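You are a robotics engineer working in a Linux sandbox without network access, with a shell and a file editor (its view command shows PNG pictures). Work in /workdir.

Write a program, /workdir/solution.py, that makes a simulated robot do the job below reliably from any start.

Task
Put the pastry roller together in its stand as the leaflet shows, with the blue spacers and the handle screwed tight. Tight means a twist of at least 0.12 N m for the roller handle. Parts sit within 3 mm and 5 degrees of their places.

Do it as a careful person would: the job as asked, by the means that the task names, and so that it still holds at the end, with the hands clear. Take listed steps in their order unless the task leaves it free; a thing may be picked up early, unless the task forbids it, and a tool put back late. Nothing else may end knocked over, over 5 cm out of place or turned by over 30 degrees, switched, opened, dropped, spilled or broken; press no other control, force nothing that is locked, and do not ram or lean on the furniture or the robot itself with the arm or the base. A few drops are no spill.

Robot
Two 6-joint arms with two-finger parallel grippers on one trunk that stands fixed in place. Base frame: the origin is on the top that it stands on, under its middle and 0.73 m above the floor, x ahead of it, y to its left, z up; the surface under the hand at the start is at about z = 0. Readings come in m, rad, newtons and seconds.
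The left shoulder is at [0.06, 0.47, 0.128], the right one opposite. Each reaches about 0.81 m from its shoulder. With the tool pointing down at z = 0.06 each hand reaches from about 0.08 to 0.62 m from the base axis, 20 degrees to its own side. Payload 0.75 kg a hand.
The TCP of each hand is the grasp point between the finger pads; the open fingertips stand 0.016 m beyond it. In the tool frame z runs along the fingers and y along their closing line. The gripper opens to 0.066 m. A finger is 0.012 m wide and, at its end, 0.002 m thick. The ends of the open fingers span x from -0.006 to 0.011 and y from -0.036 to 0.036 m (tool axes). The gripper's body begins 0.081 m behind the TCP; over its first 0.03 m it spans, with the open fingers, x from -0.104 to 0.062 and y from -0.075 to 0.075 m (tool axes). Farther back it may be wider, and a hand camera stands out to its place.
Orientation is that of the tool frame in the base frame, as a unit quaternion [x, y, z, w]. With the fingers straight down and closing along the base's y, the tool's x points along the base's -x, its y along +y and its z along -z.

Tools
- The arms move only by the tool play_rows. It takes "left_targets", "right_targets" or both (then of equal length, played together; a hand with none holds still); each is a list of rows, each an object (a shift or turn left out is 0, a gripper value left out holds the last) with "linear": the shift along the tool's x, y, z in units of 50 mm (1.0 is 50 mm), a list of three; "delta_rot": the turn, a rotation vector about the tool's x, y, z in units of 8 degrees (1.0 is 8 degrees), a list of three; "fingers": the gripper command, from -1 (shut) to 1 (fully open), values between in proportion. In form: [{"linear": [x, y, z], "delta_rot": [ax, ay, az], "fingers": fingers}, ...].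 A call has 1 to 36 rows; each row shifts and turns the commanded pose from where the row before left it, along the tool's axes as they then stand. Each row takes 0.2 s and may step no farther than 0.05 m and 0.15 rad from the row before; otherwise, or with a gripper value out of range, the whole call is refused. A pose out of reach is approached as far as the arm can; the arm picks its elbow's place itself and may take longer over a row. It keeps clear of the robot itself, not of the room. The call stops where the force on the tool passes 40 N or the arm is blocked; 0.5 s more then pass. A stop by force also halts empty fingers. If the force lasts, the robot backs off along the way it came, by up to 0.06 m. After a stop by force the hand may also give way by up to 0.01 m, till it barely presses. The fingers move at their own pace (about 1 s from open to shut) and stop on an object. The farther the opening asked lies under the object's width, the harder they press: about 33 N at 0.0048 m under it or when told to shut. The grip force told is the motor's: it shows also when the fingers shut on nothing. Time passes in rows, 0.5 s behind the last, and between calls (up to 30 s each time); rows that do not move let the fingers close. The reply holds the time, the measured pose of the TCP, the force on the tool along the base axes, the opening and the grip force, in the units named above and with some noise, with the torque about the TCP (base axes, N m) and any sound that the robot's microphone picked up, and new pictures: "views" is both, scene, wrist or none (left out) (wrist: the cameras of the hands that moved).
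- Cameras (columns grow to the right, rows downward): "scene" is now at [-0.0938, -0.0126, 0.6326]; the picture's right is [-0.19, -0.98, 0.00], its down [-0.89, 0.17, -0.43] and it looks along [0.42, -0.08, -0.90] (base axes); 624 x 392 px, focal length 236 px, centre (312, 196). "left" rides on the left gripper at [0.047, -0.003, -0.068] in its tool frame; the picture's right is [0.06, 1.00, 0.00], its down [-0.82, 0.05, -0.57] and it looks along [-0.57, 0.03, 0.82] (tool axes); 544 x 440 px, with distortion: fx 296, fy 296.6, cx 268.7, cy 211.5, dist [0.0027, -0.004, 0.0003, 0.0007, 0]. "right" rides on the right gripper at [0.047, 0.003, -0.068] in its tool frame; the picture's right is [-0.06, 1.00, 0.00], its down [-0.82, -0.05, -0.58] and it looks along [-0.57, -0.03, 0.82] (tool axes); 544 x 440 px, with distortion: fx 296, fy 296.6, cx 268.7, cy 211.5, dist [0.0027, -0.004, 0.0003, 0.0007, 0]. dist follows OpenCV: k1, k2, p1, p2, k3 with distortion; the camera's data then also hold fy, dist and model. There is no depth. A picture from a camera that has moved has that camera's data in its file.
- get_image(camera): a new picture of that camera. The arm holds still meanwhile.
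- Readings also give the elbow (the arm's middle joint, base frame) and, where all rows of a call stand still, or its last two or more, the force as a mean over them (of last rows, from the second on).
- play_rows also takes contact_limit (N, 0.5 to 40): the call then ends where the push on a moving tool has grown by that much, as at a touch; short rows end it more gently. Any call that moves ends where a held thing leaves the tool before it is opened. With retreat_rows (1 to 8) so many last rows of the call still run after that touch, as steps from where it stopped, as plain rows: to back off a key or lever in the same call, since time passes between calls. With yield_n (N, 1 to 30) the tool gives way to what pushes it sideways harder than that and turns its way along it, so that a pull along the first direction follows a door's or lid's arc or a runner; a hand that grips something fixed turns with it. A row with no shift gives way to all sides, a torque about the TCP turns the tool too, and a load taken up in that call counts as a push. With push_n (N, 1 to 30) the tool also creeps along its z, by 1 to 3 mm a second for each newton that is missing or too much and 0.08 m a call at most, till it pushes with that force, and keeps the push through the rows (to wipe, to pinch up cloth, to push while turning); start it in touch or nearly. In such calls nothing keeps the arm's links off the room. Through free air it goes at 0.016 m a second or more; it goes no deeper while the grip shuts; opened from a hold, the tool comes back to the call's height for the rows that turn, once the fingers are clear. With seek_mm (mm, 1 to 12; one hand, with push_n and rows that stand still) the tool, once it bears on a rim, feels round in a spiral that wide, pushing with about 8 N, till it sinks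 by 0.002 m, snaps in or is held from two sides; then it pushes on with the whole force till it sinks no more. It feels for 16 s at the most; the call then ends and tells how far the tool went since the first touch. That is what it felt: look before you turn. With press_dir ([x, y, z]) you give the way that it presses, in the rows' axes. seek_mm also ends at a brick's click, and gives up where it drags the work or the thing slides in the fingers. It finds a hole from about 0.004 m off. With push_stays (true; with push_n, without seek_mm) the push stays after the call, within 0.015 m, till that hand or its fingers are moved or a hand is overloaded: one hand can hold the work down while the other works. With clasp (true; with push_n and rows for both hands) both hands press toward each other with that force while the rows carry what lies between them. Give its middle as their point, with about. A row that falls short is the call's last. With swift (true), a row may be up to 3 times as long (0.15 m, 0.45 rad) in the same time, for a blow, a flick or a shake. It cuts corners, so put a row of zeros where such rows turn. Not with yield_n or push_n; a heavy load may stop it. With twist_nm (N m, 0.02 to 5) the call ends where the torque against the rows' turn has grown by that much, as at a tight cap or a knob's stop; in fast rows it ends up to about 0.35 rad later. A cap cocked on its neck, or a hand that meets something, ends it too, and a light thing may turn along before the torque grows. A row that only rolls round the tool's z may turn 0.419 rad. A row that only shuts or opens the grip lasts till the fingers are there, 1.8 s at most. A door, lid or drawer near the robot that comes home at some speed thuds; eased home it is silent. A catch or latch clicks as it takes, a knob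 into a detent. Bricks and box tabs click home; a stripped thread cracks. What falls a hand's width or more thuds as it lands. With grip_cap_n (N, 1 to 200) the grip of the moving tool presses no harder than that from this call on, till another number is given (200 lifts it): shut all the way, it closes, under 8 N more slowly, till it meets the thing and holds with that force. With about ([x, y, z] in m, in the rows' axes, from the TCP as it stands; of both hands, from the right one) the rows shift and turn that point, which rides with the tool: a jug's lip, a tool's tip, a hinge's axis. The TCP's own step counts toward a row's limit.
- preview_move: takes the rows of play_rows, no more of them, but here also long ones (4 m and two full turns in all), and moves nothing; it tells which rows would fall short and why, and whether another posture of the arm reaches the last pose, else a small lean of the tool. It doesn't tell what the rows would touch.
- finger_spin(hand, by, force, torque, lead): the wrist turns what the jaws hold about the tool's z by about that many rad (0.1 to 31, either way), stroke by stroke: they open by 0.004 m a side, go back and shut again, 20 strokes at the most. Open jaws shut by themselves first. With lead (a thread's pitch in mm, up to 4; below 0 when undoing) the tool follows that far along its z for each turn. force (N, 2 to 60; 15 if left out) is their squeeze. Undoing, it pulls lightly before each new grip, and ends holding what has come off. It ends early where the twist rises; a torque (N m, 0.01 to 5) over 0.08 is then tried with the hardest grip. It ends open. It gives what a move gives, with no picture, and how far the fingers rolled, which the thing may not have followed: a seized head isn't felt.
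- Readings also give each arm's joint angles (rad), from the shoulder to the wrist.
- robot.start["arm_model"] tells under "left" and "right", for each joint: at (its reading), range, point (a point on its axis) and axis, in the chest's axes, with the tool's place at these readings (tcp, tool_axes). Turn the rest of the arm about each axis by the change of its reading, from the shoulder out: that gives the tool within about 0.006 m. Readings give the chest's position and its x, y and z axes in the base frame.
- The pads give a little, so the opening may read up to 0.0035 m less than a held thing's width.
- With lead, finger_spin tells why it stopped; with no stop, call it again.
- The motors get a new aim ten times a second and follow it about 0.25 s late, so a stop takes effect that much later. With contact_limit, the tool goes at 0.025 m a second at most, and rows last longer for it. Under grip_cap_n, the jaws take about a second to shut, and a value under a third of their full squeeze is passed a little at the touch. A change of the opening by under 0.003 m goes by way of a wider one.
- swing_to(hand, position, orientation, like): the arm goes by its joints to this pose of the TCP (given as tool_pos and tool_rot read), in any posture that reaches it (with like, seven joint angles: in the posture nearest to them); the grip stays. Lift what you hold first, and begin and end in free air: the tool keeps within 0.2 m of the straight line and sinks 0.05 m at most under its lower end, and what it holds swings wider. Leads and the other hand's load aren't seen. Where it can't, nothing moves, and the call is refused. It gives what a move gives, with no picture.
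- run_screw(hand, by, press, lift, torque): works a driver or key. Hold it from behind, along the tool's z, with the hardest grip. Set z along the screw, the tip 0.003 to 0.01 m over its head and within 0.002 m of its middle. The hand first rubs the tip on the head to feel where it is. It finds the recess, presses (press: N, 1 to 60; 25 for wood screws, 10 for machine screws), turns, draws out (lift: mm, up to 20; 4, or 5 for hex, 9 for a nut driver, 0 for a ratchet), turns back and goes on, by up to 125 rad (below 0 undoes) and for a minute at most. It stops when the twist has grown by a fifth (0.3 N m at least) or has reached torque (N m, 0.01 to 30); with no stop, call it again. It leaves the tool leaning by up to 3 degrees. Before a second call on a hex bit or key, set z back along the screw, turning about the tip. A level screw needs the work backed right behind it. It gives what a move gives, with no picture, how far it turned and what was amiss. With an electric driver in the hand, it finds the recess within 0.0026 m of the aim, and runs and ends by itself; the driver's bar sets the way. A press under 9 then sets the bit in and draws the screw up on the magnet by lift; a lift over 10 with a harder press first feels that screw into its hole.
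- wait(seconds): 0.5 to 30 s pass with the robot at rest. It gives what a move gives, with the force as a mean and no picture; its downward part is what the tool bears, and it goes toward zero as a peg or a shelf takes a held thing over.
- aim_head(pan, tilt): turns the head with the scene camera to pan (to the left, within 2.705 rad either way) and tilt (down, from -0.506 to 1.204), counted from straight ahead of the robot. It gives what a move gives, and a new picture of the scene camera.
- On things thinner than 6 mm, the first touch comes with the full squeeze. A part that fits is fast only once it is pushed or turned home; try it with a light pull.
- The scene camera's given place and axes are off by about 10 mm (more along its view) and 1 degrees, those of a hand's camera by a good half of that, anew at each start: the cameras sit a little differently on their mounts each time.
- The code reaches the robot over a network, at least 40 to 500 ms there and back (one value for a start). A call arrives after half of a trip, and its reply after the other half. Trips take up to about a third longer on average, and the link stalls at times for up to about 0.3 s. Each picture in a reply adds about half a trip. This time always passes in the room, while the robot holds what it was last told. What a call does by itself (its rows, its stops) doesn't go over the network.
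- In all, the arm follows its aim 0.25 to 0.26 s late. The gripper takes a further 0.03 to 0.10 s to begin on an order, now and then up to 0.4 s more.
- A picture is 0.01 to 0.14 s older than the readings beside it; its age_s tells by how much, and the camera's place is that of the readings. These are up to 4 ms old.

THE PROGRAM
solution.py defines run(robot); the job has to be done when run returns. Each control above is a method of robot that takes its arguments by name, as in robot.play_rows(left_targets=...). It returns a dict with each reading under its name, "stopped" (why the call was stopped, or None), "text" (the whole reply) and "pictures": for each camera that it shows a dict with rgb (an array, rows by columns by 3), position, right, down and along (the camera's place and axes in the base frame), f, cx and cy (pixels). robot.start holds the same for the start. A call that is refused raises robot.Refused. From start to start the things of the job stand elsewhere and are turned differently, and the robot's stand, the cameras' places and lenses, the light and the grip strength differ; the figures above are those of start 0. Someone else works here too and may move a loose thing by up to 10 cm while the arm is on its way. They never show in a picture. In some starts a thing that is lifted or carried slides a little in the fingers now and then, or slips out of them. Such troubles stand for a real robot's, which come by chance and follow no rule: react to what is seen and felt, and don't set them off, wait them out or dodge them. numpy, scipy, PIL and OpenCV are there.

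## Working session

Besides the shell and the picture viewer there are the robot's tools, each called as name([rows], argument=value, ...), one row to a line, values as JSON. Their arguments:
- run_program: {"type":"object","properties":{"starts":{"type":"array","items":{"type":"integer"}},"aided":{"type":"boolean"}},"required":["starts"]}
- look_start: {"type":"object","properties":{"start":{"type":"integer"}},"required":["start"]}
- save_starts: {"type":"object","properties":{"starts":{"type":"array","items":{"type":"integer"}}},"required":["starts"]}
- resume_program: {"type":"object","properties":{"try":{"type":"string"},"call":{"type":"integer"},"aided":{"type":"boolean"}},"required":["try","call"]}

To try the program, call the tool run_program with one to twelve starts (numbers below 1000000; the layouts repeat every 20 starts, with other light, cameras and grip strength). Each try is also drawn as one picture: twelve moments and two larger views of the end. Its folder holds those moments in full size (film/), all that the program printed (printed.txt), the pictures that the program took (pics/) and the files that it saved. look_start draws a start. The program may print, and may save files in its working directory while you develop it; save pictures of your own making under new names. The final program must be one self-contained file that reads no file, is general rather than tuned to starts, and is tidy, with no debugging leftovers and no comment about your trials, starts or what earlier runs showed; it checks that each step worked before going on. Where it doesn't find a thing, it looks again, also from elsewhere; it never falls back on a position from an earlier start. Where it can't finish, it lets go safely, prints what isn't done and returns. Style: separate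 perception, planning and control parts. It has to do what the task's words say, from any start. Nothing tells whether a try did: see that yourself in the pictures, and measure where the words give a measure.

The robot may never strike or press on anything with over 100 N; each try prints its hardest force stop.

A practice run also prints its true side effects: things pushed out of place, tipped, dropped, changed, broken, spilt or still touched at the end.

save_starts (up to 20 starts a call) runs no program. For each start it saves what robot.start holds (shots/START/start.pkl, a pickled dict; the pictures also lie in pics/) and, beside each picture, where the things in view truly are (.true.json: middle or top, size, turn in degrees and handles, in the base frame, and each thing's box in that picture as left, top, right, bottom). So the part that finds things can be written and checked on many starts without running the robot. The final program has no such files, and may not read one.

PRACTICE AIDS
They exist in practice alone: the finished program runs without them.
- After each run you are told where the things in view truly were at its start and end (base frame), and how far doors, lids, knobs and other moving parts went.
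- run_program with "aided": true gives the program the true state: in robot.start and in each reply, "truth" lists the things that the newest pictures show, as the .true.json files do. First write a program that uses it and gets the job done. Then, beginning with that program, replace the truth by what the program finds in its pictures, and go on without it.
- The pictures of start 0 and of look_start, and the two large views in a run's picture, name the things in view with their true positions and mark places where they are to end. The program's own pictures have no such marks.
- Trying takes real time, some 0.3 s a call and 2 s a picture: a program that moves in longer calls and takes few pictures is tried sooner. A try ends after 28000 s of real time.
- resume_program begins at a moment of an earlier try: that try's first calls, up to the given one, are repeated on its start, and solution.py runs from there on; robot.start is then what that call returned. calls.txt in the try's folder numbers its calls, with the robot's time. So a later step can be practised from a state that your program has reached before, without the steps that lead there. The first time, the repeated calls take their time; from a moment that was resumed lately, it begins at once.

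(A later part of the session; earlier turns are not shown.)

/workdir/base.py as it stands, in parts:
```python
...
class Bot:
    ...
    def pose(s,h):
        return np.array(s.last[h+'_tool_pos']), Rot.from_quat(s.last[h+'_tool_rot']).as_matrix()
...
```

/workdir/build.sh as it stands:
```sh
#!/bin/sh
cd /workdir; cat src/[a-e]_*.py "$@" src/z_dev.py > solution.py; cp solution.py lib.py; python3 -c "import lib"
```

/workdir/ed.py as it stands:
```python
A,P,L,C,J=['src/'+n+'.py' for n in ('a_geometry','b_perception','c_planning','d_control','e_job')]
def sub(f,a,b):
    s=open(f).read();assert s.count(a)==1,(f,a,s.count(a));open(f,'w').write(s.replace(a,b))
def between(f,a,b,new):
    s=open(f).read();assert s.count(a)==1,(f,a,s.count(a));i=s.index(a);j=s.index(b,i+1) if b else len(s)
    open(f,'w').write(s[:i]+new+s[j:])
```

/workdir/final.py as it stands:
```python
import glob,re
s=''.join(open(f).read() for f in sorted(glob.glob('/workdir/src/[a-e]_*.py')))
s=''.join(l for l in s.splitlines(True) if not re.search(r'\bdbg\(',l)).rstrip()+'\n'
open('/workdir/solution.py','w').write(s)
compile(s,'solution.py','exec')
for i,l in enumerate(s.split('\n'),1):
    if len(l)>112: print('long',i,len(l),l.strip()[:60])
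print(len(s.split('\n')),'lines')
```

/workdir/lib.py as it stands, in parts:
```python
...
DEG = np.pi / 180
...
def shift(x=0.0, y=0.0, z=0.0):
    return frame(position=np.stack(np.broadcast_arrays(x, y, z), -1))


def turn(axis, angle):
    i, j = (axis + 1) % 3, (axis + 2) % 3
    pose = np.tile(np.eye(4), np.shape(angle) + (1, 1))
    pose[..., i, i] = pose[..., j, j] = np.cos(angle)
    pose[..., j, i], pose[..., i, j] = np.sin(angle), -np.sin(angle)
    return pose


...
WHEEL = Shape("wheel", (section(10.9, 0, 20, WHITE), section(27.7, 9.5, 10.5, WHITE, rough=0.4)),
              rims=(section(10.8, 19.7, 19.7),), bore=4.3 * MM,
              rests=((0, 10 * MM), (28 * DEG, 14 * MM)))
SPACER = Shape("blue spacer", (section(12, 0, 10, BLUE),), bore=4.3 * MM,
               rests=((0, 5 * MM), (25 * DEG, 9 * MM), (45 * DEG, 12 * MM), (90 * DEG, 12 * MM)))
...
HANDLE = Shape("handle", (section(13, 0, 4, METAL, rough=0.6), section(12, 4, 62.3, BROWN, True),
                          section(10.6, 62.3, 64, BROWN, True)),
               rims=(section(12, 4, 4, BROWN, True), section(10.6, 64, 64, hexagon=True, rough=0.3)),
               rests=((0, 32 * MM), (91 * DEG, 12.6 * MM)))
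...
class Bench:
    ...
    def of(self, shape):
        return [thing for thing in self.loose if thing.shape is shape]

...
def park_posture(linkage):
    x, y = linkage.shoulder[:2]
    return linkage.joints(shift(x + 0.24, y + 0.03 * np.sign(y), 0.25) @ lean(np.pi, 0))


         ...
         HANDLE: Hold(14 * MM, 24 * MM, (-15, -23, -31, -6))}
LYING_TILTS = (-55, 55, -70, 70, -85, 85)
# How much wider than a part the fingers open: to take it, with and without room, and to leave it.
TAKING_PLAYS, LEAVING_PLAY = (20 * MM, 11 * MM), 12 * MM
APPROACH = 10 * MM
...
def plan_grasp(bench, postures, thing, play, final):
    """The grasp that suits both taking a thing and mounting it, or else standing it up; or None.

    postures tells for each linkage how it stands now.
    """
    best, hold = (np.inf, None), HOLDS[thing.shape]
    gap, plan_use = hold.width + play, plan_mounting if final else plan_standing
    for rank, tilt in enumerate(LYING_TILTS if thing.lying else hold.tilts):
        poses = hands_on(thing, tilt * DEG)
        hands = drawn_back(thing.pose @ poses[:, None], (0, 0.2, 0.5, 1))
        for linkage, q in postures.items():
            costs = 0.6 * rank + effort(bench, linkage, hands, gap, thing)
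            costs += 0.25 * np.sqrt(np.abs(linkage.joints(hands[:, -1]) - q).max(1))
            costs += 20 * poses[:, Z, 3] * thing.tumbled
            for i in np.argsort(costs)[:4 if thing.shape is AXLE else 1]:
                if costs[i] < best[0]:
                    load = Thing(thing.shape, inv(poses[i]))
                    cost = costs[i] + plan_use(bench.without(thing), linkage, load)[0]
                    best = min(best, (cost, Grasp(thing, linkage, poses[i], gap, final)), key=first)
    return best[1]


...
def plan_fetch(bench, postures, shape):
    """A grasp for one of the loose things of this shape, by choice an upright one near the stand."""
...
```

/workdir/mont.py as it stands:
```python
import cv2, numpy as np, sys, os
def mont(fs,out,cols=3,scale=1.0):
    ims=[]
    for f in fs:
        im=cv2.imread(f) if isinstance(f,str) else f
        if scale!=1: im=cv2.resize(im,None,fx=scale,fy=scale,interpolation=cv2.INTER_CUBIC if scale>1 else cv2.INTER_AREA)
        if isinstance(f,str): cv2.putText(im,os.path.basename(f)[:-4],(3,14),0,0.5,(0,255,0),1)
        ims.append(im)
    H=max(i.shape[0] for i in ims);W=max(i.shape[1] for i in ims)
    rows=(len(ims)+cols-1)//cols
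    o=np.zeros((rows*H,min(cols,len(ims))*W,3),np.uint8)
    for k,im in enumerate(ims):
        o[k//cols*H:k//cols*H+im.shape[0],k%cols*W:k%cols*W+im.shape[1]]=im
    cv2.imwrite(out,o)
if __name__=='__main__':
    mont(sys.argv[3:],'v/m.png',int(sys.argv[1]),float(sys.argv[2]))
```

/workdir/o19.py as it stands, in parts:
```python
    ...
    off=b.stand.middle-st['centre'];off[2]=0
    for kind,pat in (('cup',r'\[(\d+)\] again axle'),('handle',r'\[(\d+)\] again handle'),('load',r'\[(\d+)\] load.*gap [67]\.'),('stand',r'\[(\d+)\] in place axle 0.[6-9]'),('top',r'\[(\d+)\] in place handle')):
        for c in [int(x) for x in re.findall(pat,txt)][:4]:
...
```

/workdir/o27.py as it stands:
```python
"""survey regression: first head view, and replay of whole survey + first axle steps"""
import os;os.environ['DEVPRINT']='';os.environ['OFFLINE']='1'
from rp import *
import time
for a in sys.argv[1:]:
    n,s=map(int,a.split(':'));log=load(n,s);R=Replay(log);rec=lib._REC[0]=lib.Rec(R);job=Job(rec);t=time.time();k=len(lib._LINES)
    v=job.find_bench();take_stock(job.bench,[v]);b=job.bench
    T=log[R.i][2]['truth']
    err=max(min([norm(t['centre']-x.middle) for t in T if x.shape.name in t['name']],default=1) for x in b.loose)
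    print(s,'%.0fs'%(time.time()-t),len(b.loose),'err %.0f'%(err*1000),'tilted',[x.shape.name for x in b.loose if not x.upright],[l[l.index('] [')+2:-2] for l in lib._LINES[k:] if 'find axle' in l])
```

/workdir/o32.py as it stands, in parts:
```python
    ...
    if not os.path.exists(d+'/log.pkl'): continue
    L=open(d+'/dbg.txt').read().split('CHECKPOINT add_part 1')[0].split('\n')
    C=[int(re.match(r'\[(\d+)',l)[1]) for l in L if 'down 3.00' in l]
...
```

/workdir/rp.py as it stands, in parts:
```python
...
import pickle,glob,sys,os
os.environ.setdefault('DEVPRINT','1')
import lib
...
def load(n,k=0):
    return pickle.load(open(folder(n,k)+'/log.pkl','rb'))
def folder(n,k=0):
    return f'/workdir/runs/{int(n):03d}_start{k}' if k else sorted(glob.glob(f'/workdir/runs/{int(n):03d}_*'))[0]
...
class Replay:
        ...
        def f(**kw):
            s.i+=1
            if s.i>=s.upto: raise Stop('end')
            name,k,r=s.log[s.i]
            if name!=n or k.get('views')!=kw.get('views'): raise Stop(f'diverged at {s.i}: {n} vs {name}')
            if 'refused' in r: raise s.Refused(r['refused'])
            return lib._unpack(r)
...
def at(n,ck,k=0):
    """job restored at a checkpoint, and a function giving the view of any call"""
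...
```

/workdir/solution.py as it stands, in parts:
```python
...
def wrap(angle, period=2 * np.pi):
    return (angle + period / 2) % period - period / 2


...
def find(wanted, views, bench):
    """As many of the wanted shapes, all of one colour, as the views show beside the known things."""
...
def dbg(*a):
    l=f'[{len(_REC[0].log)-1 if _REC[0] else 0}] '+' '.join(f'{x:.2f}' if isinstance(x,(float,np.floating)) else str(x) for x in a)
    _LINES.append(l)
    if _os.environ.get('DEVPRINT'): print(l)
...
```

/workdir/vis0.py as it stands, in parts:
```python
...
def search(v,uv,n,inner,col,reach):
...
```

```bash
cd /workdir && cat > o34.py <<'E'
import os;os.environ['DEVPRINT']=''
from rp import *
import time
for name in sys.argv[1]:
  shape={'h':HANDLE,'w':WHEEL,'s':SPACER}[name]
  cks=sorted(int(f.split('_')[-1][:-4]) for f in glob.glob(folder(21,68)+'/ck_*'))
  job,view,log=at(21,cks[{'h':8,'w':7,'s':6}[name]],68);b=job.bench
  post={a.linkage:park_posture(a.linkage) for a in job.arms};h=b.of(shape)[0]
  B=replace(b,loose=[h])
  for r in {'h':(.075,.095),'w':(.055,.08,),'s':(.04,.075)}[name]:
    o=''
    for a in np.arange(0,360,30)*DEG:
        n=''
        for yaw in (0,30) if name=='h' else (0,):
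            h.pose=shift(*b.stand.pose[:3,3])@turn(Z,a)@shift(r,0,.012*(r<.06))@turn(Z,yaw*DEG)
            try: g=plan_fetch(B,post,shape);n+='F' if g.final else 'n'
            except Setback: n+='.'
        o+=n+' '
    print(name,r,o)
E
export OMP_NUM_THREADS=1; (python3 o34.py h > v/a.txt &  python3 o34.py ws > v/b.txt; wait; cat v/a.txt v/b.txt)
```

```text
h 0.075 F. FF FF FF F. .F F. .F F. FF FF FF 
h 0.095 FF FF FF FF FF FF FF FF FF FF FF FF 
w 0.055 F F F F F F F F F F F F 
w 0.08 F F F F F F F F F F F F 
s 0.04 . F F F F F F F F F F F 
s 0.075 . F F F F F F F F F F F 
```

```bash
cd /workdir && python3 - <<'E'
from ed import *
sub(L,"LYING_TILTS = (-55, 55, -70, 70, -85, 85)\n","LYING_TILTS = (-55, 55, -70, 70, -85, 85)\nSPARE_TILTS = (48, 0, -20, -42)  # good enough to get a part out of a tight spot\n")
sub(L,"    for rank, tilt in enumerate(LYING_TILTS if thing.lying else hold.tilts):\n","    tilts = LYING_TILTS if thing.lying else hold.tilts + SPARE_TILTS * (not final)\n    for rank, tilt in enumerate(tilts):\n")
E
./build.sh; sed -i "s/'h':(.075,.095)/'h':(.075,)/" o34.py; export OMP_NUM_THREADS=1; (python3 o34.py h > v/a.txt &  python3 o34.py s > v/b.txt; wait; cat v/a.txt v/b.txt); (python3 o27.py 20:43 20:47 20:50 20:59 18:20 18:21 > v/a.txt & python3 o27.py 19:34 19:39 21:61 21:62 19:33 21:68 > v/b.txt; wait; cat v/a.txt v/b.txt | sed 's/0\././g' | cut -c1-170); ./build.sh x_mischief.py
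```

```text
h 0.075 Fn FF FF FF Fn .F F. .F Fn FF FF FF 
s 0.04 . F F F F F F F F F F F 
s 0.075 . F F F F F F F F F F F 
43 4s 12 err 9 tilted [] ['[.74 .74 .7 ]', '[.23 .26 .23]']
47 4s 12 err 29 tilted [] ['[.73 .72 .72]', '[.27 .26 .23]']
50 4s 12 err 18 tilted [] ['[.65 .7  .69]', '[.26 .27 .26]']
59 4s 12 err 14 tilted ['handle'] ['[.59 .59 .59]', '[.31 .29 .35]']
20 4s 12 err 49 tilted [] ['[.66 .67 .7 ]', '[.42 .4  .39]']
21 4s 12 err 11 tilted [] ['[.53 .59 .56]', '[.39 .36 .37]']
34 4s 12 err 123 tilted [] ['[.65 .64 .67]', '[.47 .43 .47]']
39 4s 12 err 10 tilted ['handle'] ['[.64 .63 .63]', '[.3  .3  .29]']
61 4s 12 err 14 tilted [] ['[.57 .6  .58]', '[.48 .47 .47]']
62 4s 12 err 37 tilted ['handle'] ['[.59 .58 .63]', '[.29 .26 .35]']
33 4s 12 err 16 tilted [] ['[.65 .6  .61]', '[.31 .31 .29]']
68 4s 12 err 38 tilted ['handle'] ['[.72 .69 .68]', '[.45 .39 .43]']
```

run_program(starts=[76,77,78,80,81,83,85,87,92,93], aided=true)

```text
start 76: the program ran to its end; ended at 1215 s after 453 calls; force stops 0; side effects: none; picture: runs/023_start76/film.png
truly, at the start (base frame, m): roller axle middle [0.38, 0.2, 0.103], turned -70.0 degrees; fluted wheel middle [0.324, -0.089, 0.019], turned 162.0 degrees; blue spacer middle [0.449, 0.249, 0.014], turned -40.0 degrees; fluted wheel middle [0.366, -0.209, 0.019], turned 24.0 degrees; blue spacer middle [0.225, 0.377, 0.014], turned 34.0 degrees; fluted wheel middle [0.457, 0.049, 0.019], turned -100.0 degrees; blue spacer middle [0.216, 0.119, 0.014], turned -74.0 degrees; fluted wheel middle [0.276, -0.283, 0.019], turned -58.0 degrees; roller handle middle [0.415, -0.12, 0.041], turned -12.0 degrees; roller stand middle [0.33, 0.05, 0.034], turned -90.0 degrees; roller board middle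 [0.35, 0.05, 0.02], turned -90.0 degrees; red spacer middle [0.32, 0.35, 0.019], turned -90.0 degrees; red spacer middle [0.29, 0.233, 0.019], turned -90.0 degrees; red spacer middle [0.41, 0.295, 0.019], turned -90.0 degrees; roller leaflet middle [0.623, 0.05, 0.133], turned -90.0 degrees
truly, at the end (base frame, m): roller axle middle [0.33, 0.05, 0.119], turned 25.0 degrees; fluted wheel middle [0.33, 0.049, 0.099], turned -171.0 degrees; fluted wheel middle [0.33, 0.05, 0.129], turned 69.0 degrees; fluted wheel middle [0.33, 0.05, 0.189], turned -124.0 degrees; fluted wheel middle [0.33, 0.05, 0.159], turned -9.0 degrees; roller handle middle [0.33, 0.05, 0.232], turned -30.0 degrees; red spacer middle [0.32, 0.35, 0.019], turned -90.0 degrees; red spacer middle [0.41, 0.295, 0.019], turned -90.0 degrees; red spacer middle [0.29, 0.233, 0.019], turned -90.0 degrees; blue tray middle [0.495, -0.78, 0.013], turned -90.0 degrees
Trying again, as the fingers did not get the axle.
Trying again, as dropped axle.
Trying again, as dropped wheel.
Trying again, as dropped blue spacer.
The pastry roller is put together, and its handle is tight.
real 1596 cpu 207 mem 261

start 77: the program ran to its end; ended at 1905 s after 673 calls; force stops 0; side effects: none; picture: runs/023_start77/film.png
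truly, at the start (base frame, m): roller axle middle [0.33, 0.1, 0.103], turned -70.0 degrees; fluted wheel middle [0.397, -0.069, 0.019], turned -120.0 degrees; blue spacer middle [0.17, 0.245, 0.014], turned 73.0 degrees; fluted wheel middle [0.182, -0.371, 0.019], turned -163.0 degrees; blue spacer middle [0.319, 0.054, 0.014], turned 66.0 degrees; fluted wheel middle [0.446, -0.323, 0.019], turned -120.0 degrees; blue spacer middle [0.39, 0.071, 0.014], turned 35.0 degrees; fluted wheel middle [0.159, -0.05, 0.019], turned -25.0 degrees; roller handle middle [0.442, -0.22, 0.041], turned 175.0 degrees; red spacer middle [0.36, 0.195, 0.019], turned -90.0 degrees; roller stand middle [0.28, -0.05, 0.034], turned -90.0 degrees; red spacer middle [0.27, 0.25, 0.019], turned -90.0 degrees; roller board middle [0.3, -0.05, 0.02], turned -90.0 degrees; red spacer middle [0.24, 0.133, 0.019], turned -90.0 degrees; roller leaflet middle [0.57, -0.05, 0.133], turned -90.0 degrees
truly, at the end (base frame, m): roller axle middle [0.278, -0.049, 0.119], turned -154.0 degrees; fluted wheel middle [0.278, -0.049, 0.129], turned 162.0 degrees; blue spacer middle [0.277, -0.049, 0.174], turned 139.0 degrees; fluted wheel middle [0.277, -0.049, 0.189], turned 43.0 degrees; fluted wheel middle [0.277, -0.049, 0.159], turned -78.0 degrees; fluted wheel middle [0.278, -0.049, 0.099], turned -116.0 degrees; roller handle middle [0.278, -0.049, 0.232], turned -163.0 degrees; red spacer middle [0.266, 0.251, 0.019], turned -90.0 degrees; red spacer middle [0.357, 0.197, 0.019], turned -90.0 degrees
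Trying again, as dropped axle.
Trying again, as the axle is not in its place.
Trying again, as the axle is not in its place.
Trying again, as the axle could not be taken.
Trying again, as dropped wheel.
Trying again, as dropped blue spacer.
Trying again, as dropped handle.
The pastry roller is put together, and its handle is tight.
real 2731 cpu 532 mem 266

start 78: the program ran to its end; ended at 940 s after 396 calls; force stops 0; side effects: none; picture: runs/023_start78/film.png
truly, at the start (base frame, m): roller axle middle [0.33, 0.1, 0.103], turned -70.0 degrees; fluted wheel middle [0.225, -0.19, 0.019], turned -90.0 degrees; blue spacer middle [0.214, 0.245, 0.014], turned -127.0 degrees; fluted wheel middle [0.141, -0.21, 0.019], turned -143.0 degrees; blue spacer middle [0.137, -0.096, 0.014], turned -112.0 degrees; fluted wheel middle [0.227, -0.357, 0.019], turned -170.0 degrees; blue spacer middle [0.401, 0.178, 0.014], turned -112.0 degrees; fluted wheel middle [0.314, -0.183, 0.019], turned 9.0 degrees; roller handle middle [0.395, -0.2, 0.041], turned 165.0 degrees; red spacer middle [0.36, 0.195, 0.019], turned -90.0 degrees; red spacer middle [0.24, 0.133, 0.019], turned -90.0 degrees; roller stand middle [0.28, -0.05, 0.034], turned -90.0 degrees; red spacer middle [0.27, 0.25, 0.019], turned -90.0 degrees; roller board middle [0.3, -0.05, 0.02], turned -90.0 degrees; roller leaflet middle [0.57, -0.05, 0.133], turned -90.0 degrees
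truly, at the end (base frame, m): roller axle middle [0.28, -0.05, 0.119], turned 86.0 degrees; fluted wheel middle [0.28, -0.05, 0.129], turned -85.0 degrees; blue spacer middle [0.28, -0.05, 0.174], turned -55.0 degrees; fluted wheel middle [0.28, -0.05, 0.159], turned 97.0 degrees; fluted wheel middle [0.28, -0.05, 0.189], turned -154.0 degrees; fluted wheel middle [0.28, -0.05, 0.099], turned 48.0 degrees; roller handle middle [0.28, -0.05, 0.232], turned 159.0 degrees; red spacer middle [0.27, 0.25, 0.019], turned -90.0 degrees; red spacer middle [0.354, 0.194, 0.019], turned -87.0 degrees; red spacer middle [0.24, 0.133, 0.019], turned -90.0 degrees
Trying again, as dropped axle.
Trying again, as dropped blue spacer.
Trying again, as dropped wheel.
Trying again, as dropped handle.
The pastry roller is put together, and its handle is tight.
real 1383 cpu 120 mem 266

start 80: the program ran to its end; ended at 1349 s after 474 calls; force stops 0; side effects: none; picture: runs/023_start80/film.png
truly, at the start (base frame, m): roller axle middle [0.28, 0.15, 0.103], turned -70.0 degrees; fluted wheel middle [0.274, -0.146, 0.019], turned -49.0 degrees; blue spacer middle [0.369, 0.19, 0.014], turned -117.0 degrees; fluted wheel middle [0.119, -0.308, 0.019], turned -165.0 degrees; blue spacer middle [0.111, 0.081, 0.014], turned -42.0 degrees; fluted wheel middle [0.067, -0.147, 0.014], turned -113.0 degrees; blue spacer middle [0.106, 0.006, 0.014], turned 45.0 degrees; fluted wheel middle [0.235, -0.33, 0.019], turned -48.0 degrees; roller handle middle [0.394, -0.084, 0.041], turned -84.0 degrees; roller stand middle [0.23, 0.0, 0.034], turned -90.0 degrees; roller board middle [0.25, 0.0, 0.02], turned -90.0 degrees; red spacer middle [0.31, 0.245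, 0.019], turned -90.0 degrees; roller leaflet middle [0.52, 0.0, 0.133], turned -90.0 degrees; red spacer middle [0.22, 0.3, 0.019], turned -90.0 degrees; red spacer middle [0.19, 0.183, 0.019], turned -90.0 degrees
truly, at the end (base frame, m): fluted wheel middle [0.23, 0.0, 0.099], turned 69.0 degrees; fluted wheel middle [0.23, 0.0, 0.129], turned 36.0 degrees; fluted wheel middle [0.23, 0.0, 0.189], turned 94.0 degrees; fluted wheel middle [0.23, 0.0, 0.159], turned 163.0 degrees; roller handle middle [0.23, 0.0, 0.232], turned -15.0 degrees; red spacer middle [0.22, 0.3, 0.019], turned -90.0 degrees; red spacer middle [0.31, 0.245, 0.019], turned -90.0 degrees; red spacer middle [0.19, 0.183, 0.019], turned -90.0 degrees; blue tray middle [0.395, -0.83, 0.013], turned -90.0 degrees
Trying again, as dropped axle.
Trying again, as the axle is not where it was.
Trying again, as dropped wheel.
Trying again, as dropped blue spacer.
The pastry roller is put together, and its handle is tight.
real 1989 cpu 320 mem 281

start 81: the program ran to its end; ended at 1248 s after 452 calls; force stops 0; side effects: none; picture: runs/023_start81/film.png
truly, at the start (base frame, m): roller axle middle [0.38, 0.15, 0.103], turned -70.0 degrees; fluted wheel middle [0.459, 0.072, 0.019], turned 42.0 degrees; blue spacer middle [0.307, -0.113, 0.014], turned 59.0 degrees; fluted wheel middle [0.201, -0.185, 0.019], turned -5.0 degrees; blue spacer middle [0.426, 0.19, 0.014], turned -28.0 degrees; fluted wheel middle [0.313, -0.274, 0.019], turned 81.0 degrees; blue spacer middle [0.193, 0.099, 0.014], turned 23.0 degrees; fluted wheel middle [0.454, -0.034, 0.019], turned 107.0 degrees; roller handle middle [0.443, -0.143, 0.041], turned -21.0 degrees; red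 spacer middle [0.41, 0.245, 0.019], turned -90.0 degrees; red spacer middle [0.29, 0.183, 0.019], turned -90.0 degrees; roller stand middle [0.33, 0.0, 0.034], turned -90.0 degrees; red spacer middle [0.32, 0.3, 0.019], turned -90.0 degrees; roller board middle [0.35, 0.0, 0.02], turned -90.0 degrees; roller leaflet middle [0.62, 0.0, 0.133], turned -90.0 degrees
truly, at the end (base frame, m): roller axle middle [0.33, 0.0, 0.119], turned -155.0 degrees; fluted wheel middle [0.33, 0.0, 0.129], turned 27.0 degrees; fluted wheel middle [0.33, 0.0, 0.159], turned -111.0 degrees; blue spacer middle [0.33, 0.0, 0.174], turned -32.0 degrees; fluted wheel middle [0.33, 0.0, 0.189], turned -156.0 degrees; fluted wheel middle [0.33, 0.0, 0.099], turned 102.0 degrees; roller handle middle [0.33, 0.0, 0.232], turned -35.0 degrees; red spacer middle [0.32, 0.3, 0.019], turned -90.0 degrees; red spacer middle [0.41, 0.245, 0.019], turned -90.0 degrees; red spacer middle [0.29, 0.183, 0.019], turned -90.0 degrees
Trying again, as dropped axle.
Trying again, as the axle is not where it was.
Trying again, as dropped blue spacer.
Trying again, as dropped wheel.
The pastry roller is put together, and its handle is tight.
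real 2122 cpu 426 mem 271

start 83: the program ran to its end; ended at 1734 s after 644 calls; force stops 0; side effects: none; picture: runs/023_start83/film.png
truly, at the start (base frame, m): roller axle middle [0.33, 0.1, 0.103], turned -70.0 degrees; fluted wheel middle [0.428, -0.229, 0.019], turned 83.0 degrees; blue spacer middle [0.239, 0.048, 0.014], turned -79.0 degrees; fluted wheel middle [0.15, -0.33, 0.019], turned 87.0 degrees; blue spacer middle [0.187, 0.246, 0.014], turned -127.0 degrees; fluted wheel middle [0.261, -0.332, 0.019], turned -177.0 degrees; blue spacer middle [0.415, -0.067, 0.014], turned 11.0 degrees; fluted wheel middle [0.359, -0.37, 0.019], turned 55.0 degrees; roller handle middle [0.143, -0.209, 0.041], turned 71.0 degrees; red spacer middle [0.36, 0.195, 0.019], turned -90.0 degrees; red spacer middle [0.24, 0.133, 0.019], turned -90.0 degrees; red spacer middle [0.27, 0.25, 0.019], turned -90.0 degrees; roller stand middle [0.28, -0.05, 0.034], turned -90.0 degrees; roller board middle [0.3, -0.05, 0.02], turned -90.0 degrees; roller leaflet middle [0.57, -0.05, 0.133], turned -90.0 degrees
truly, at the end (base frame, m): roller axle middle [0.279, -0.05, 0.119], turned 145.0 degrees; fluted wheel middle [0.28, -0.05, 0.099], turned 134.0 degrees; fluted wheel middle [0.279, -0.05, 0.159], turned -98.0 degrees; blue spacer middle [0.279, -0.05, 0.174], turned 164.0 degrees; fluted wheel middle [0.279, -0.05, 0.129], turned -165.0 degrees; fluted wheel middle [0.279, -0.05, 0.189], turned 140.0 degrees; roller handle middle [0.279, -0.05, 0.232], turned -95.0 degrees; red spacer middle [0.269, 0.25, 0.019], turned -90.0 degrees; red spacer middle [0.359, 0.195, 0.019], turned -90.0 degrees; red spacer middle [0.236, 0.142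, 0.019], turned -97.0 degrees
Trying again, as dropped axle.
Trying again, as the axle does not go into its place.
Trying again, as the axle could not be taken.
Trying again, as dropped wheel.
Trying again, as dropped blue spacer.
Trying again, as dropped handle.
The pastry roller is put together, and its handle is tight.
real 2177 cpu 218 mem 267

start 85: the program ran to its end; ended at 1063 s after 230 calls; force stops 0; side effects: none; picture: runs/023_start85/film.png
truly, at the start (base frame, m): roller axle middle [0.38, 0.05, 0.103], turned -70.0 degrees; fluted wheel middle [0.445, -0.034, 0.019], turned 90.0 degrees; blue spacer middle [0.244, 0.239, 0.014], turned -86.0 degrees; fluted wheel middle [0.192, -0.347, 0.019], turned -46.0 degrees; blue spacer middle [0.23, -0.03, 0.014], turned 161.0 degrees; fluted wheel middle [0.467, -0.161, 0.019], turned 103.0 degrees; blue spacer middle [0.206, 0.048, 0.014], turned 179.0 degrees; fluted wheel middle [0.435, -0.413, 0.019], turned -101.0 degrees; roller handle middle [0.379, -0.225, 0.041], turned -6.0 degrees; roller stand middle [0.33, -0.1, 0.034], turned -90.0 degrees; red spacer middle [0.29, 0.083, 0.019], turned -90.0 degrees; red spacer middle [0.32, 0.2, 0.019], turned -90.0 degrees; roller board middle [0.35, -0.1, 0.02], turned -90.0 degrees; red spacer middle [0.41, 0.145, 0.019], turned -90.0 degrees; roller leaflet middle [0.62, -0.1, 0.133], turned -90.0 degrees
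truly, at the end (base frame, m): roller axle middle [0.332, -0.135, 0.14], turned 28.0 degrees; fluted wheel middle [0.445, -0.034, 0.019], turned 90.0 degrees; blue spacer middle [0.244, 0.239, 0.014], turned -86.0 degrees; fluted wheel middle [0.192, -0.347, 0.019], turned -46.0 degrees; blue spacer middle [0.23, -0.03, 0.014], turned 161.0 degrees; fluted wheel middle [0.467, -0.161, 0.019], turned 103.0 degrees; blue spacer middle [0.206, 0.048, 0.014], turned 179.0 degrees; fluted wheel middle [0.435, -0.413, 0.019], turned -101.0 degrees; roller handle middle [0.379, -0.225, 0.041], turned -6.0 degrees; red spacer middle [0.32, 0.2, 0.019], turned -90.0 degrees; red spacer middle [0.41, 0.145, 0.019], turned -90.0 degrees
Trying again, as dropped axle.
Trying again, as the axle is not in its place.
Trying again, as no axle is in sight.
Trying again, as no axle is in sight.
Trying again, as no axle is in sight.
Trying again, as no axle is in sight.
Trying again, as the stand is not in sight.
Giving up, as no axle is within reach. Not done: mounting the axle, mounting the wheel, mounting the blue spacer, mounting the wheel, mounting the blue spacer, mounting the wheel, mounting the blue spacer, mounting the wheel, mounting the handle, tightening the handle.
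real 3431 cpu 2005 mem 266

start 87: the program ran to its end; ended at 1329 s after 535 calls; force stops 0; side effects: none; picture: runs/023_start87/film.png
truly, at the start (base frame, m): roller axle middle [0.33, 0.1, 0.103], turned -70.0 degrees; fluted wheel middle [0.268, -0.215, 0.019], turned -100.0 degrees; blue spacer middle [0.157, -0.153, 0.014], turned 76.0 degrees; fluted wheel middle [0.144, -0.322, 0.019], turned 10.0 degrees; blue spacer middle [0.258, 0.177, 0.014], turned -117.0 degrees; fluted wheel middle [0.419, -0.015, 0.019], turned -169.0 degrees; blue spacer middle [0.337, 0.15, 0.014], turned 146.0 degrees; fluted wheel middle [0.369, -0.336, 0.019], turned 154.0 degrees; roller handle middle [0.332, -0.218, 0.041], turned -164.0 degrees; roller stand middle [0.28, -0.05, 0.034], turned -90.0 degrees; roller board middle [0.3, -0.05, 0.02], turned -90.0 degrees; red spacer middle [0.36, 0.195, 0.019], turned -90.0 degrees; red spacer middle [0.24, 0.133, 0.019], turned -90.0 degrees; roller leaflet middle [0.57, -0.05, 0.133], turned -90.0 degrees; red spacer middle [0.27, 0.25, 0.019], turned -90.0 degrees
truly, at the end (base frame, m): roller axle middle [0.277, -0.05, 0.119], turned -155.0 degrees; fluted wheel middle [0.277, -0.05, 0.129], turned -75.0 degrees; fluted wheel middle [0.277, -0.049, 0.189], turned -142.0 degrees; fluted wheel middle [0.277, -0.05, 0.099], turned 70.0 degrees; fluted wheel middle [0.277, -0.05, 0.159], turned 91.0 degrees; roller handle middle [0.277, -0.05, 0.232], turned 124.0 degrees; red spacer middle [0.269, 0.25, 0.019], turned -90.0 degrees; red spacer middle [0.363, 0.196, 0.019], turned -91.0 degrees; red spacer middle [0.238, 0.134, 0.019], turned -90.0 degrees
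Trying again, as dropped axle.
Trying again, as dropped wheel.
Trying again, as dropped blue spacer.
Trying again, as dropped handle.
Trying again, as stopped in row 8 (right hand): the held thing left the tool; the commanded pose is now the measured one.
The pastry roller is put together, and its handle is tight.
real 1911 cpu 188 mem 270

start 92: the program ran to its end; ended at 1242 s after 299 calls; force stops 0; side effects: none; picture: runs/023_start92/film.png
truly, at the start (base frame, m): roller axle middle [0.33, 0.05, 0.103], turned -70.0 degrees; fluted wheel middle [0.192, -0.215, 0.019], turned -22.0 degrees; blue spacer middle [0.316, 0.097, 0.014], turned 102.0 degrees; fluted wheel middle [0.308, -0.374, 0.019], turned -78.0 degrees; blue spacer middle [0.177, -0.004, 0.014], turned -178.0 degrees; fluted wheel middle [0.395, -0.338, 0.019], turned -127.0 degrees; blue spacer middle [0.183, 0.205, 0.014], turned 2.0 degrees; fluted wheel middle [0.397, -0.13, 0.019], turned -168.0 degrees; roller handle middle [0.259, -0.44, 0.041], turned 123.0 degrees; red spacer middle [0.36, 0.145, 0.019], turned -90.0 degrees; roller stand middle [0.28, -0.1, 0.034], turned -90.0 degrees; red spacer middle [0.27, 0.2, 0.019], turned -90.0 degrees; red spacer middle [0.24, 0.083, 0.019], turned -90.0 degrees; roller board middle [0.3, -0.1, 0.02], turned -90.0 degrees; roller leaflet middle [0.576, -0.105, 0.133], turned -90.0 degrees
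truly, at the end (base frame, m): roller axle middle [0.292, -0.123, 0.142], turned -90.0 degrees; fluted wheel middle [0.192, -0.215, 0.019], turned -22.0 degrees; blue spacer middle [0.316, 0.097, 0.014], turned 102.0 degrees; fluted wheel middle [0.308, -0.374, 0.019], turned -78.0 degrees; blue spacer middle [0.177, -0.004, 0.014], turned -178.0 degrees; fluted wheel middle [0.395, -0.338, 0.019], turned -127.0 degrees; blue spacer middle [0.183, 0.205, 0.014], turned 2.0 degrees; fluted wheel middle [0.397, -0.13, 0.019], turned -167.0 degrees; roller handle middle [0.259, -0.44, 0.041], turned 123.0 degrees; red spacer middle [0.27, 0.2, 0.019], turned -90.0 degrees; red spacer middle [0.36, 0.145, 0.019], turned -90.0 degrees
Trying again, as dropped axle.
Trying again, as the axle is not in its place.
Trying again, as the axle is not in its place.
Trying again, as no axle is in sight.
Trying again, as no axle is in sight.
Trying again, as no axle is in sight.
Trying again, as no axle is in sight.
Giving up, as no axle is in sight. Not done: mounting the axle, mounting the wheel, mounting the blue spacer, mounting the wheel, mounting the blue spacer, mounting the wheel, mounting the blue spacer, mounting the wheel, mounting the handle, tightening the handle.
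real 2832 cpu 1333 mem 293

start 93: the program ran to its end; ended at 689 s after 218 calls; force stops 0; side effects: roller axle is still touched; picture: runs/023_start93/film.png
truly, at the start (base frame, m): roller axle middle [0.38, 0.15, 0.103], turned -70.0 degrees; fluted wheel middle [0.452, 0.05, 0.019], turned 9.0 degrees; blue spacer middle [0.216, -0.136, 0.014], turned -162.0 degrees; fluted wheel middle [0.467, -0.259, 0.019], turned 45.0 degrees; blue spacer middle [0.192, 0.119, 0.014], turned 149.0 degrees; fluted wheel middle [0.282, -0.271, 0.019], turned -155.0 degrees; blue spacer middle [0.425, 0.285, 0.014], turned 31.0 degrees; fluted wheel middle [0.468, -0.151, 0.019], turned 28.0 degrees; roller handle middle [0.379, -0.326, 0.041], turned -85.0 degrees; red spacer middle [0.29, 0.183, 0.019], turned -90.0 degrees; roller stand middle [0.33, 0.0, 0.034], turned -90.0 degrees; roller board middle [0.35, 0.0, 0.02], turned -90.0 degrees; red spacer middle [0.41, 0.245, 0.019], turned -90.0 degrees; red spacer middle [0.32, 0.3, 0.019], turned -90.0 degrees; roller leaflet middle [0.625, 0.019, 0.133], turned -90.0 degrees
truly, at the end (base frame, m): roller axle middle [0.379, 0.149, 0.104], turned 148.0 degrees; fluted wheel middle [0.452, 0.05, 0.019], turned 9.0 degrees; blue spacer middle [0.216, -0.136, 0.014], turned -162.0 degrees; fluted wheel middle [0.467, -0.259, 0.019], turned 45.0 degrees; blue spacer middle [0.192, 0.119, 0.014], turned 149.0 degrees; fluted wheel middle [0.282, -0.271, 0.019], turned -155.0 degrees; blue spacer middle [0.425, 0.285, 0.014], turned 31.0 degrees; fluted wheel middle [0.468, -0.151, 0.019], turned 28.0 degrees; roller handle middle [0.379, -0.326, 0.041], turned -85.0 degrees;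 red spacer middle [0.41, 0.245, 0.019], turned -90.0 degrees; red spacer middle [0.286, 0.193, 0.019], turned -95.0 degrees; red spacer middle [0.32, 0.3, 0.019], turned -90.0 degrees; roller stand middle [0.33, 0.0, 0.034], turned -90.0 degrees; roller board middle [0.35, 0.0, 0.02], turned -90.0 degrees; roller leaflet middle [0.625, 0.019, 0.133], turned -90.0 degrees
Trying again, as dropped axle.
Trying again, as the axle does not go into its place.
Trying again, as there is no clear way for the arm.
Trying again, as there is no clear way for the arm.
Trying again, as there is no clear way for the arm.
Trying again, as there is no clear way for the arm.
Trying again, as there is no clear way for the arm.
Giving up, as there is no clear way for the arm. Not done: mounting the axle, mounting the wheel, mounting the blue spacer, mounting the wheel, mounting the blue spacer, mounting the wheel, mounting the blue spacer, mounting the wheel, mounting the handle, tightening the handle.
Trying again, as there is no clear way for the arm.
Trying again, as there is no clear way for the arm.
real 1137 cpu 174 mem 264
```

```bash
cd /workdir; python3 final.py >/dev/null; cp final_v1.py solution.py; cat > ax.py <<'E'
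"""ax.py run start from to : dbg lines with truth of a part"""
import os;os.environ['DEVPRINT']=''
from rp import *
import re
n,s,a,b=map(int,sys.argv[1:5]);name=(sys.argv+['axle'])[5];log=load(n,s);last=None
for l in open(folder(n,s)+'/dbg.txt'):
    m=re.match(r'\[(\d+)\]',l)
    if not m or not a<=int(m[1])<=b or re.search(r' find |stock|settle|MISCH',l): continue
    T=[t for t in log[int(m[1])][2].get('truth',[]) if name in t['name']][:1]
    t=''.join(' | %d %d %d y%d t%d'%(*np.round(np.array(t['centre'])*1000),wrap(t['yaw']-30,60),t['tilt']) for t in T)
    l=re.sub(r'(\.\d)\d',r'\1',l[:l.find('[',3)])[:0]+l[:l.find('[',3)]+re.sub(r'(\.\d)\d',r'\1',l[l.find('[',3):])
    print(re.sub(' +',' ',l.strip())[:95]+(t if t!=last else ''));last=t
E
python3 ax.py 23 76 47 66; echo; python3 ax.py 23 85 60 125; echo;  python3 ax.py 23 93 60 218 | grep -v "down 3\|down 8" | head -70
```

```text
[47] calibrated 1.00 0.96 [ 0.4 0.0 0.7 0.0 -0.2 0.0] [ -0.7 7.1 -0.7 -2.9 5.1 1.1 21.6 -5.8 2. | 380 200 103 y20 t0
[47] CHECKPOINT survey 0 real 414 t 204
[47] fetch axle left True [375.4 206.2 103.2] 0.0 tilt -27.0 28.0 [-0.5 0.0 2. -0.4 0.7 1.1]
[51] again axle 0.97 [ -0.2 0.8 -0.3 1.8 0.6 -10. ]
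[53] again axle 1.00 [ 0.4 0.0 -0.2 0.2 -0.3 2. ]
[66] gap 0.00 15.6 | 378 198 104 y21 t2

[61] DROPPED axle | 254 -139 104 y-3 t3
[61] SETBACK dropped axle
[63] load 0.25 [ -0.2 4.7 -69.6 1.7 -0.1 0.0] gap 2.0 | 349 1 103 y8 t40
[69] stand 0.97 [ 0.0 -0.0 0. 0. 0. 0. ] | 358 39 43 y-3 t76
[75] fetch axle left True [357.6 41.1 42.2] 75.2 tilt -55.0 28.0 [-0.8 0.5 1.4 -0.4 1.0 -1.4]
[77] again axle 0.66 [-0.9 0.0 -1.3 -0.2 -0.1 -0. ]
[79] again axle 0.61 [-1.5 0.4 0.8 -0.0 0.2 -2. ]
[82] gap 6.90 33.2 | 355 37 42 y-4 t77
[84] load 0.72 [ -0.3 3.2 -44.5 1.5 0.2 -0.0] gap 6.9 | 355 37 85 y-4 t76
[86] load 0.74 [ 1.8 -1.1 1.3 -0.4 -0.8 0.0] gap 6.9 | 314 -1 206 y-3 t1
[88] load 0.60 [ 7.9 -1.2 -6.4 -0.5 -3.4 0.0] gap 6.9 | 329 -102 202 y-3 t2
[91] down 3.00 [-0.2 3.3 -0.7 0.3 -0.0 -0.0] [ 13.5 -17.6 2.1] | 332 -102 201 y-3 t5
[92] down 8.00 [ 0.4 0.4 -8.3 0.2 -0.0 -0.0] [ 17.2 -19.8 1.5] | 329 -102 193 y-3 t5
[93] down 16.00 [ 1.0 -0.0 -19.8 -0.0 -0.0 -0.1] [ 5.1 -5.1 4. ] | 329 -103 182 y-4 t5
[94] down 30.00 [ 0.1 -0.6 -30.2 0.0 -0.0 -0.2] [ 5.7 -4.9 4.1] | 329 -102 171 y-4 t5
[95] down 38.00 [ 0.4 -0.0 -39.2 0.2 -0.1 -0.2] [ 3. -3.5 3.8] | 328 -102 162 y-4 t5
[98] in place axle 0.45 [ 2.4 1.8 -4.2 -0.1 -0.0 -20. ] 0.0 | 332 -135 140 y-2 t23
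[105] stand 0.77 [0.0 0.1 0. 0. 0. 1.2 ]
[105] in place axle 0.04 [-3.2 -0.3 -0. 0. 0. 9. ] 0.0
[105] in place axle 0.11 [ 1.2 -0.5 1.5 -0.2 0.8 6. ] 0.2
[105] in place axle 0.10 [-3.2 -1.6 -0.2 0.1 0.0 32.1] 0.0
[105] SETBACK the axle is not in its place
[107] stand 0.78 [ 0.6 0.2 0. 0. 0. -0. ]

[61] DROPPED axle | 256 193 23 y-17 t89
[61] SETBACK dropped axle
[63] stand 0.90 [-0.0 -0.0 0. 0. 0. 0. ]
[70] fetch axle left True [273.5 184.8 22.4 ] 89.5 tilt -55.0 28.0 [-0.6 -0.0 2.6 -1.6 0.5 -1.6
[72] again axle 0.51 [-0.5 -0.9 -0.1 -0.0 -0.6 0. ]
[74] again axle 0.48 [ 0.7 0.0 0.4 -0.2 0.1 0. ]
[76] gap 6.80 33.0 | 256 193 23 y-30 t89
[78] load 0.68 [ 4.0 2.9 -16.3 1.1 -1.4 0.0] gap 6.8 | 257 194 68 y-8 t89
[81] load 1.00 [-5.9 -4.7 0.3 -2.5 3.1 -0.0] gap 6.8 | 337 102 178 y1 t2
[81] stand 0.50 [ 1.1 2. 0. 0. 0. -0.2]
[81] stand 0.50 [ 4.6 -1.3 0. 0. 0. 0.4]
[81] stand 0.04 [ 30.5 -139.7 0. 0. 0. 0.2]
[83] load 1.00 [-2.3 -1.6 0.3 -0.8 1.1 0.0] gap 6.8 | 332 4 178 y0 t1
[92] down 16.00 [ 0.8 -0.2 -11.3 0.1 -0.0 -0.1] [ 1.5 -1.5 3.7] | 329 2 159 y0 t3
[94] load 1.00 [-0.0 -1.7 0.5 -0.8 0.0 0. ] gap 6.8
[97] load 1.00 [-0.2 1.0 0.3 0.4 0.1 -0.0] gap 6.8 | 335 101 183 y0 t3
[99] load 1.00 [-0.1 -0.0 0.1 -0.0 0.2 0.0] gap 6.8 | 411 60 186 y0 t3
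[101] load 1.00 [-0.9 -0.4 0.4 -0.2 0.4 0. ] gap 6.8 | 330 3 171 y0 t3
[108] down 16.00 [ 1.9 -2.6 -15.9 -0.4 -0.3 0.1] [ 3. -1. 3.7] | 328 3 153 y0 t4
[110] load 1.00 [-0.8 -3.1 0.5 -1.4 0.3 0.0] gap 6.9
[113] load 0.93 [-1.4 1.6 0.5 0.8 0.6 -0.0] gap 6.8 | 331 104 178 y0 t3
[115] load 1.00 [ 0.8 0.5 -0.0 0.2 -0.2 0. ] gap 6.8 | 413 58 177 y0 t3
[117] load 1.00 [-2.1 -1.4 0.2 -0.6 1.0 0.0] gap 6.8 | 329 0 179 y12 t3
[122] down 16.00 [ -1.2 0.2 -15.3 -0.0 0.0 0.4 ] [3.1 0.3 4.9] | 330 2 152 y9 t4
[124] load 0.94 [-0.7 0.2 0. 0.1 0.3 -0. ] gap 6.9
[127] load 0.89 [-1.0 -0.2 0.9 -0.0 0.3 -0.0] gap 6.9 | 334 103 177 y-8 t2
[129] load 1.00 [-0.4 -0.3 0.5 -0.1 0.2 0.0] gap 6.9 | 414 59 177 y-9 t1
[131] load 0.76 [ 2.3 2.0 -0.1 0.8 -0.9 -0.0] gap 6.9 | 330 4 178 y-21 t2
[140] down 16.00 [ -0.0 0.2 -14.6 0.0 -0.0 0. ] [ 2.5 -1.3 4.3] | 331 3 152 y-21 t1
[142] load 0.78 [ 0.3 -1.2 0.2 -0.7 -0.0 0.0] gap 7.3
[145] load 1.00 [-2.8 -0.6 0.7 -0.2 1.3 0.0] gap 7.3 | 414 60 178 y-10 t1
[147] load 1.00 [-1.4 -0.0 0.6 -0.0 0.6 -0.0] gap 7.2 | 335 105 176 y-14 t1
[149] load 1.00 [-1.4 -1. 0.9 -0.4 0.6 0.0] gap 7.2 | 330 1 175 y-14 t2
[154] down 16.00 [ 0.1 2.5 -11.5 0.3 -0.1 0.0] [-0.3 0.8 6.4] | 331 -1 153 y-14 t3
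[156] load 0.86 [-2.6 -3.8 0.6 -1.8 1.1 0.0] gap 7.3
[159] load 0.58 [-0.0 1.6 0.5 0.8 -0.0 -0.0] gap 7.2 | 414 58 176 y-14 t3
[161] load 0.68 [-0.8 -0.2 0.5 -0.0 0.3 -0.0] gap 7.2 | 335 102 173 y-14 t3
[163] load 0.90 [-1.2 -0.9 0.0 -0.5 0.8 0.0] gap 7.2 | 330 3 176 y-14 t3
[171] down 16.00 [ 0.8 1.5 -10.1 0.2 -0.4 0.3] [ 2. -2.7 6.8] | 329 2 153 y-14 t4
[173] load 0.78 [ 0.4 -1.8 0.5 -0.8 -0.4 0.0] gap 7.3 | 331 1 152 y-14 t5
[174] SETBACK the axle does not go into its place | 329 1 172 y-15 t3
[176] load 0.90 [ 3.4 5.5 -1.4 2.2 -0.7 -0.0] gap 7.2 | 381 150 155 y-15 t2
[182] stand 0.88 [-1.5 -2.6 0. 0. 0. 0. ] | 380 150 103 y-15 t0
[205] stand 0.92 [ 0.0 -0.3 0. 0. 0. -1.6]
[205] in place axle 0.04 [-0.8 3.9 0.0 0.2 0.4 0. ] 1.0
[205] in place axle 0.20 [ 2.3 -0.5 -0.7 0.4 -0.2 1. ] 0.0
[205] in place axle 0.11 [-0.1 3.7 -0.1 0.1 -0.0 11. ] 0.5
[205] fetch axle left True [397.5 141.2 103.2] 0.1 tilt -27.0 28.0 [-0.6 0.1 1.8 -0.4 0.7 0.9]
[208] again axle 0.93 [ 0.3 0.2 -0.1 0.4 -0.9 1. ]
[210] again axle 0.91 [-0.8 -0.2 -0.1 -0.2 0.4 -1. ]
[216] gap 6.90 33.6 | 380 151 103 y-15 t0
[218] load 0.58 [ -3.7 -5.1 -34.0 -1.6 0.4 10.8] gap 7.1 | 379 149 104 y-2 t1
[218] SETBACK there is no clear way for the arm
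[218] SETBACK there is no clear way for the arm
[218] SETBACK there is no clear way for the arm
[218] SETBACK there is no clear way for the arm
[218] SETBACK there is no clear way for the arm
[218] SETBACK there is no clear way for the arm
[218] SETBACK there is no clear way for the arm
[218] SETBACK there is no clear way for the arm
[218] SETBACK there is no clear way for the arm
```

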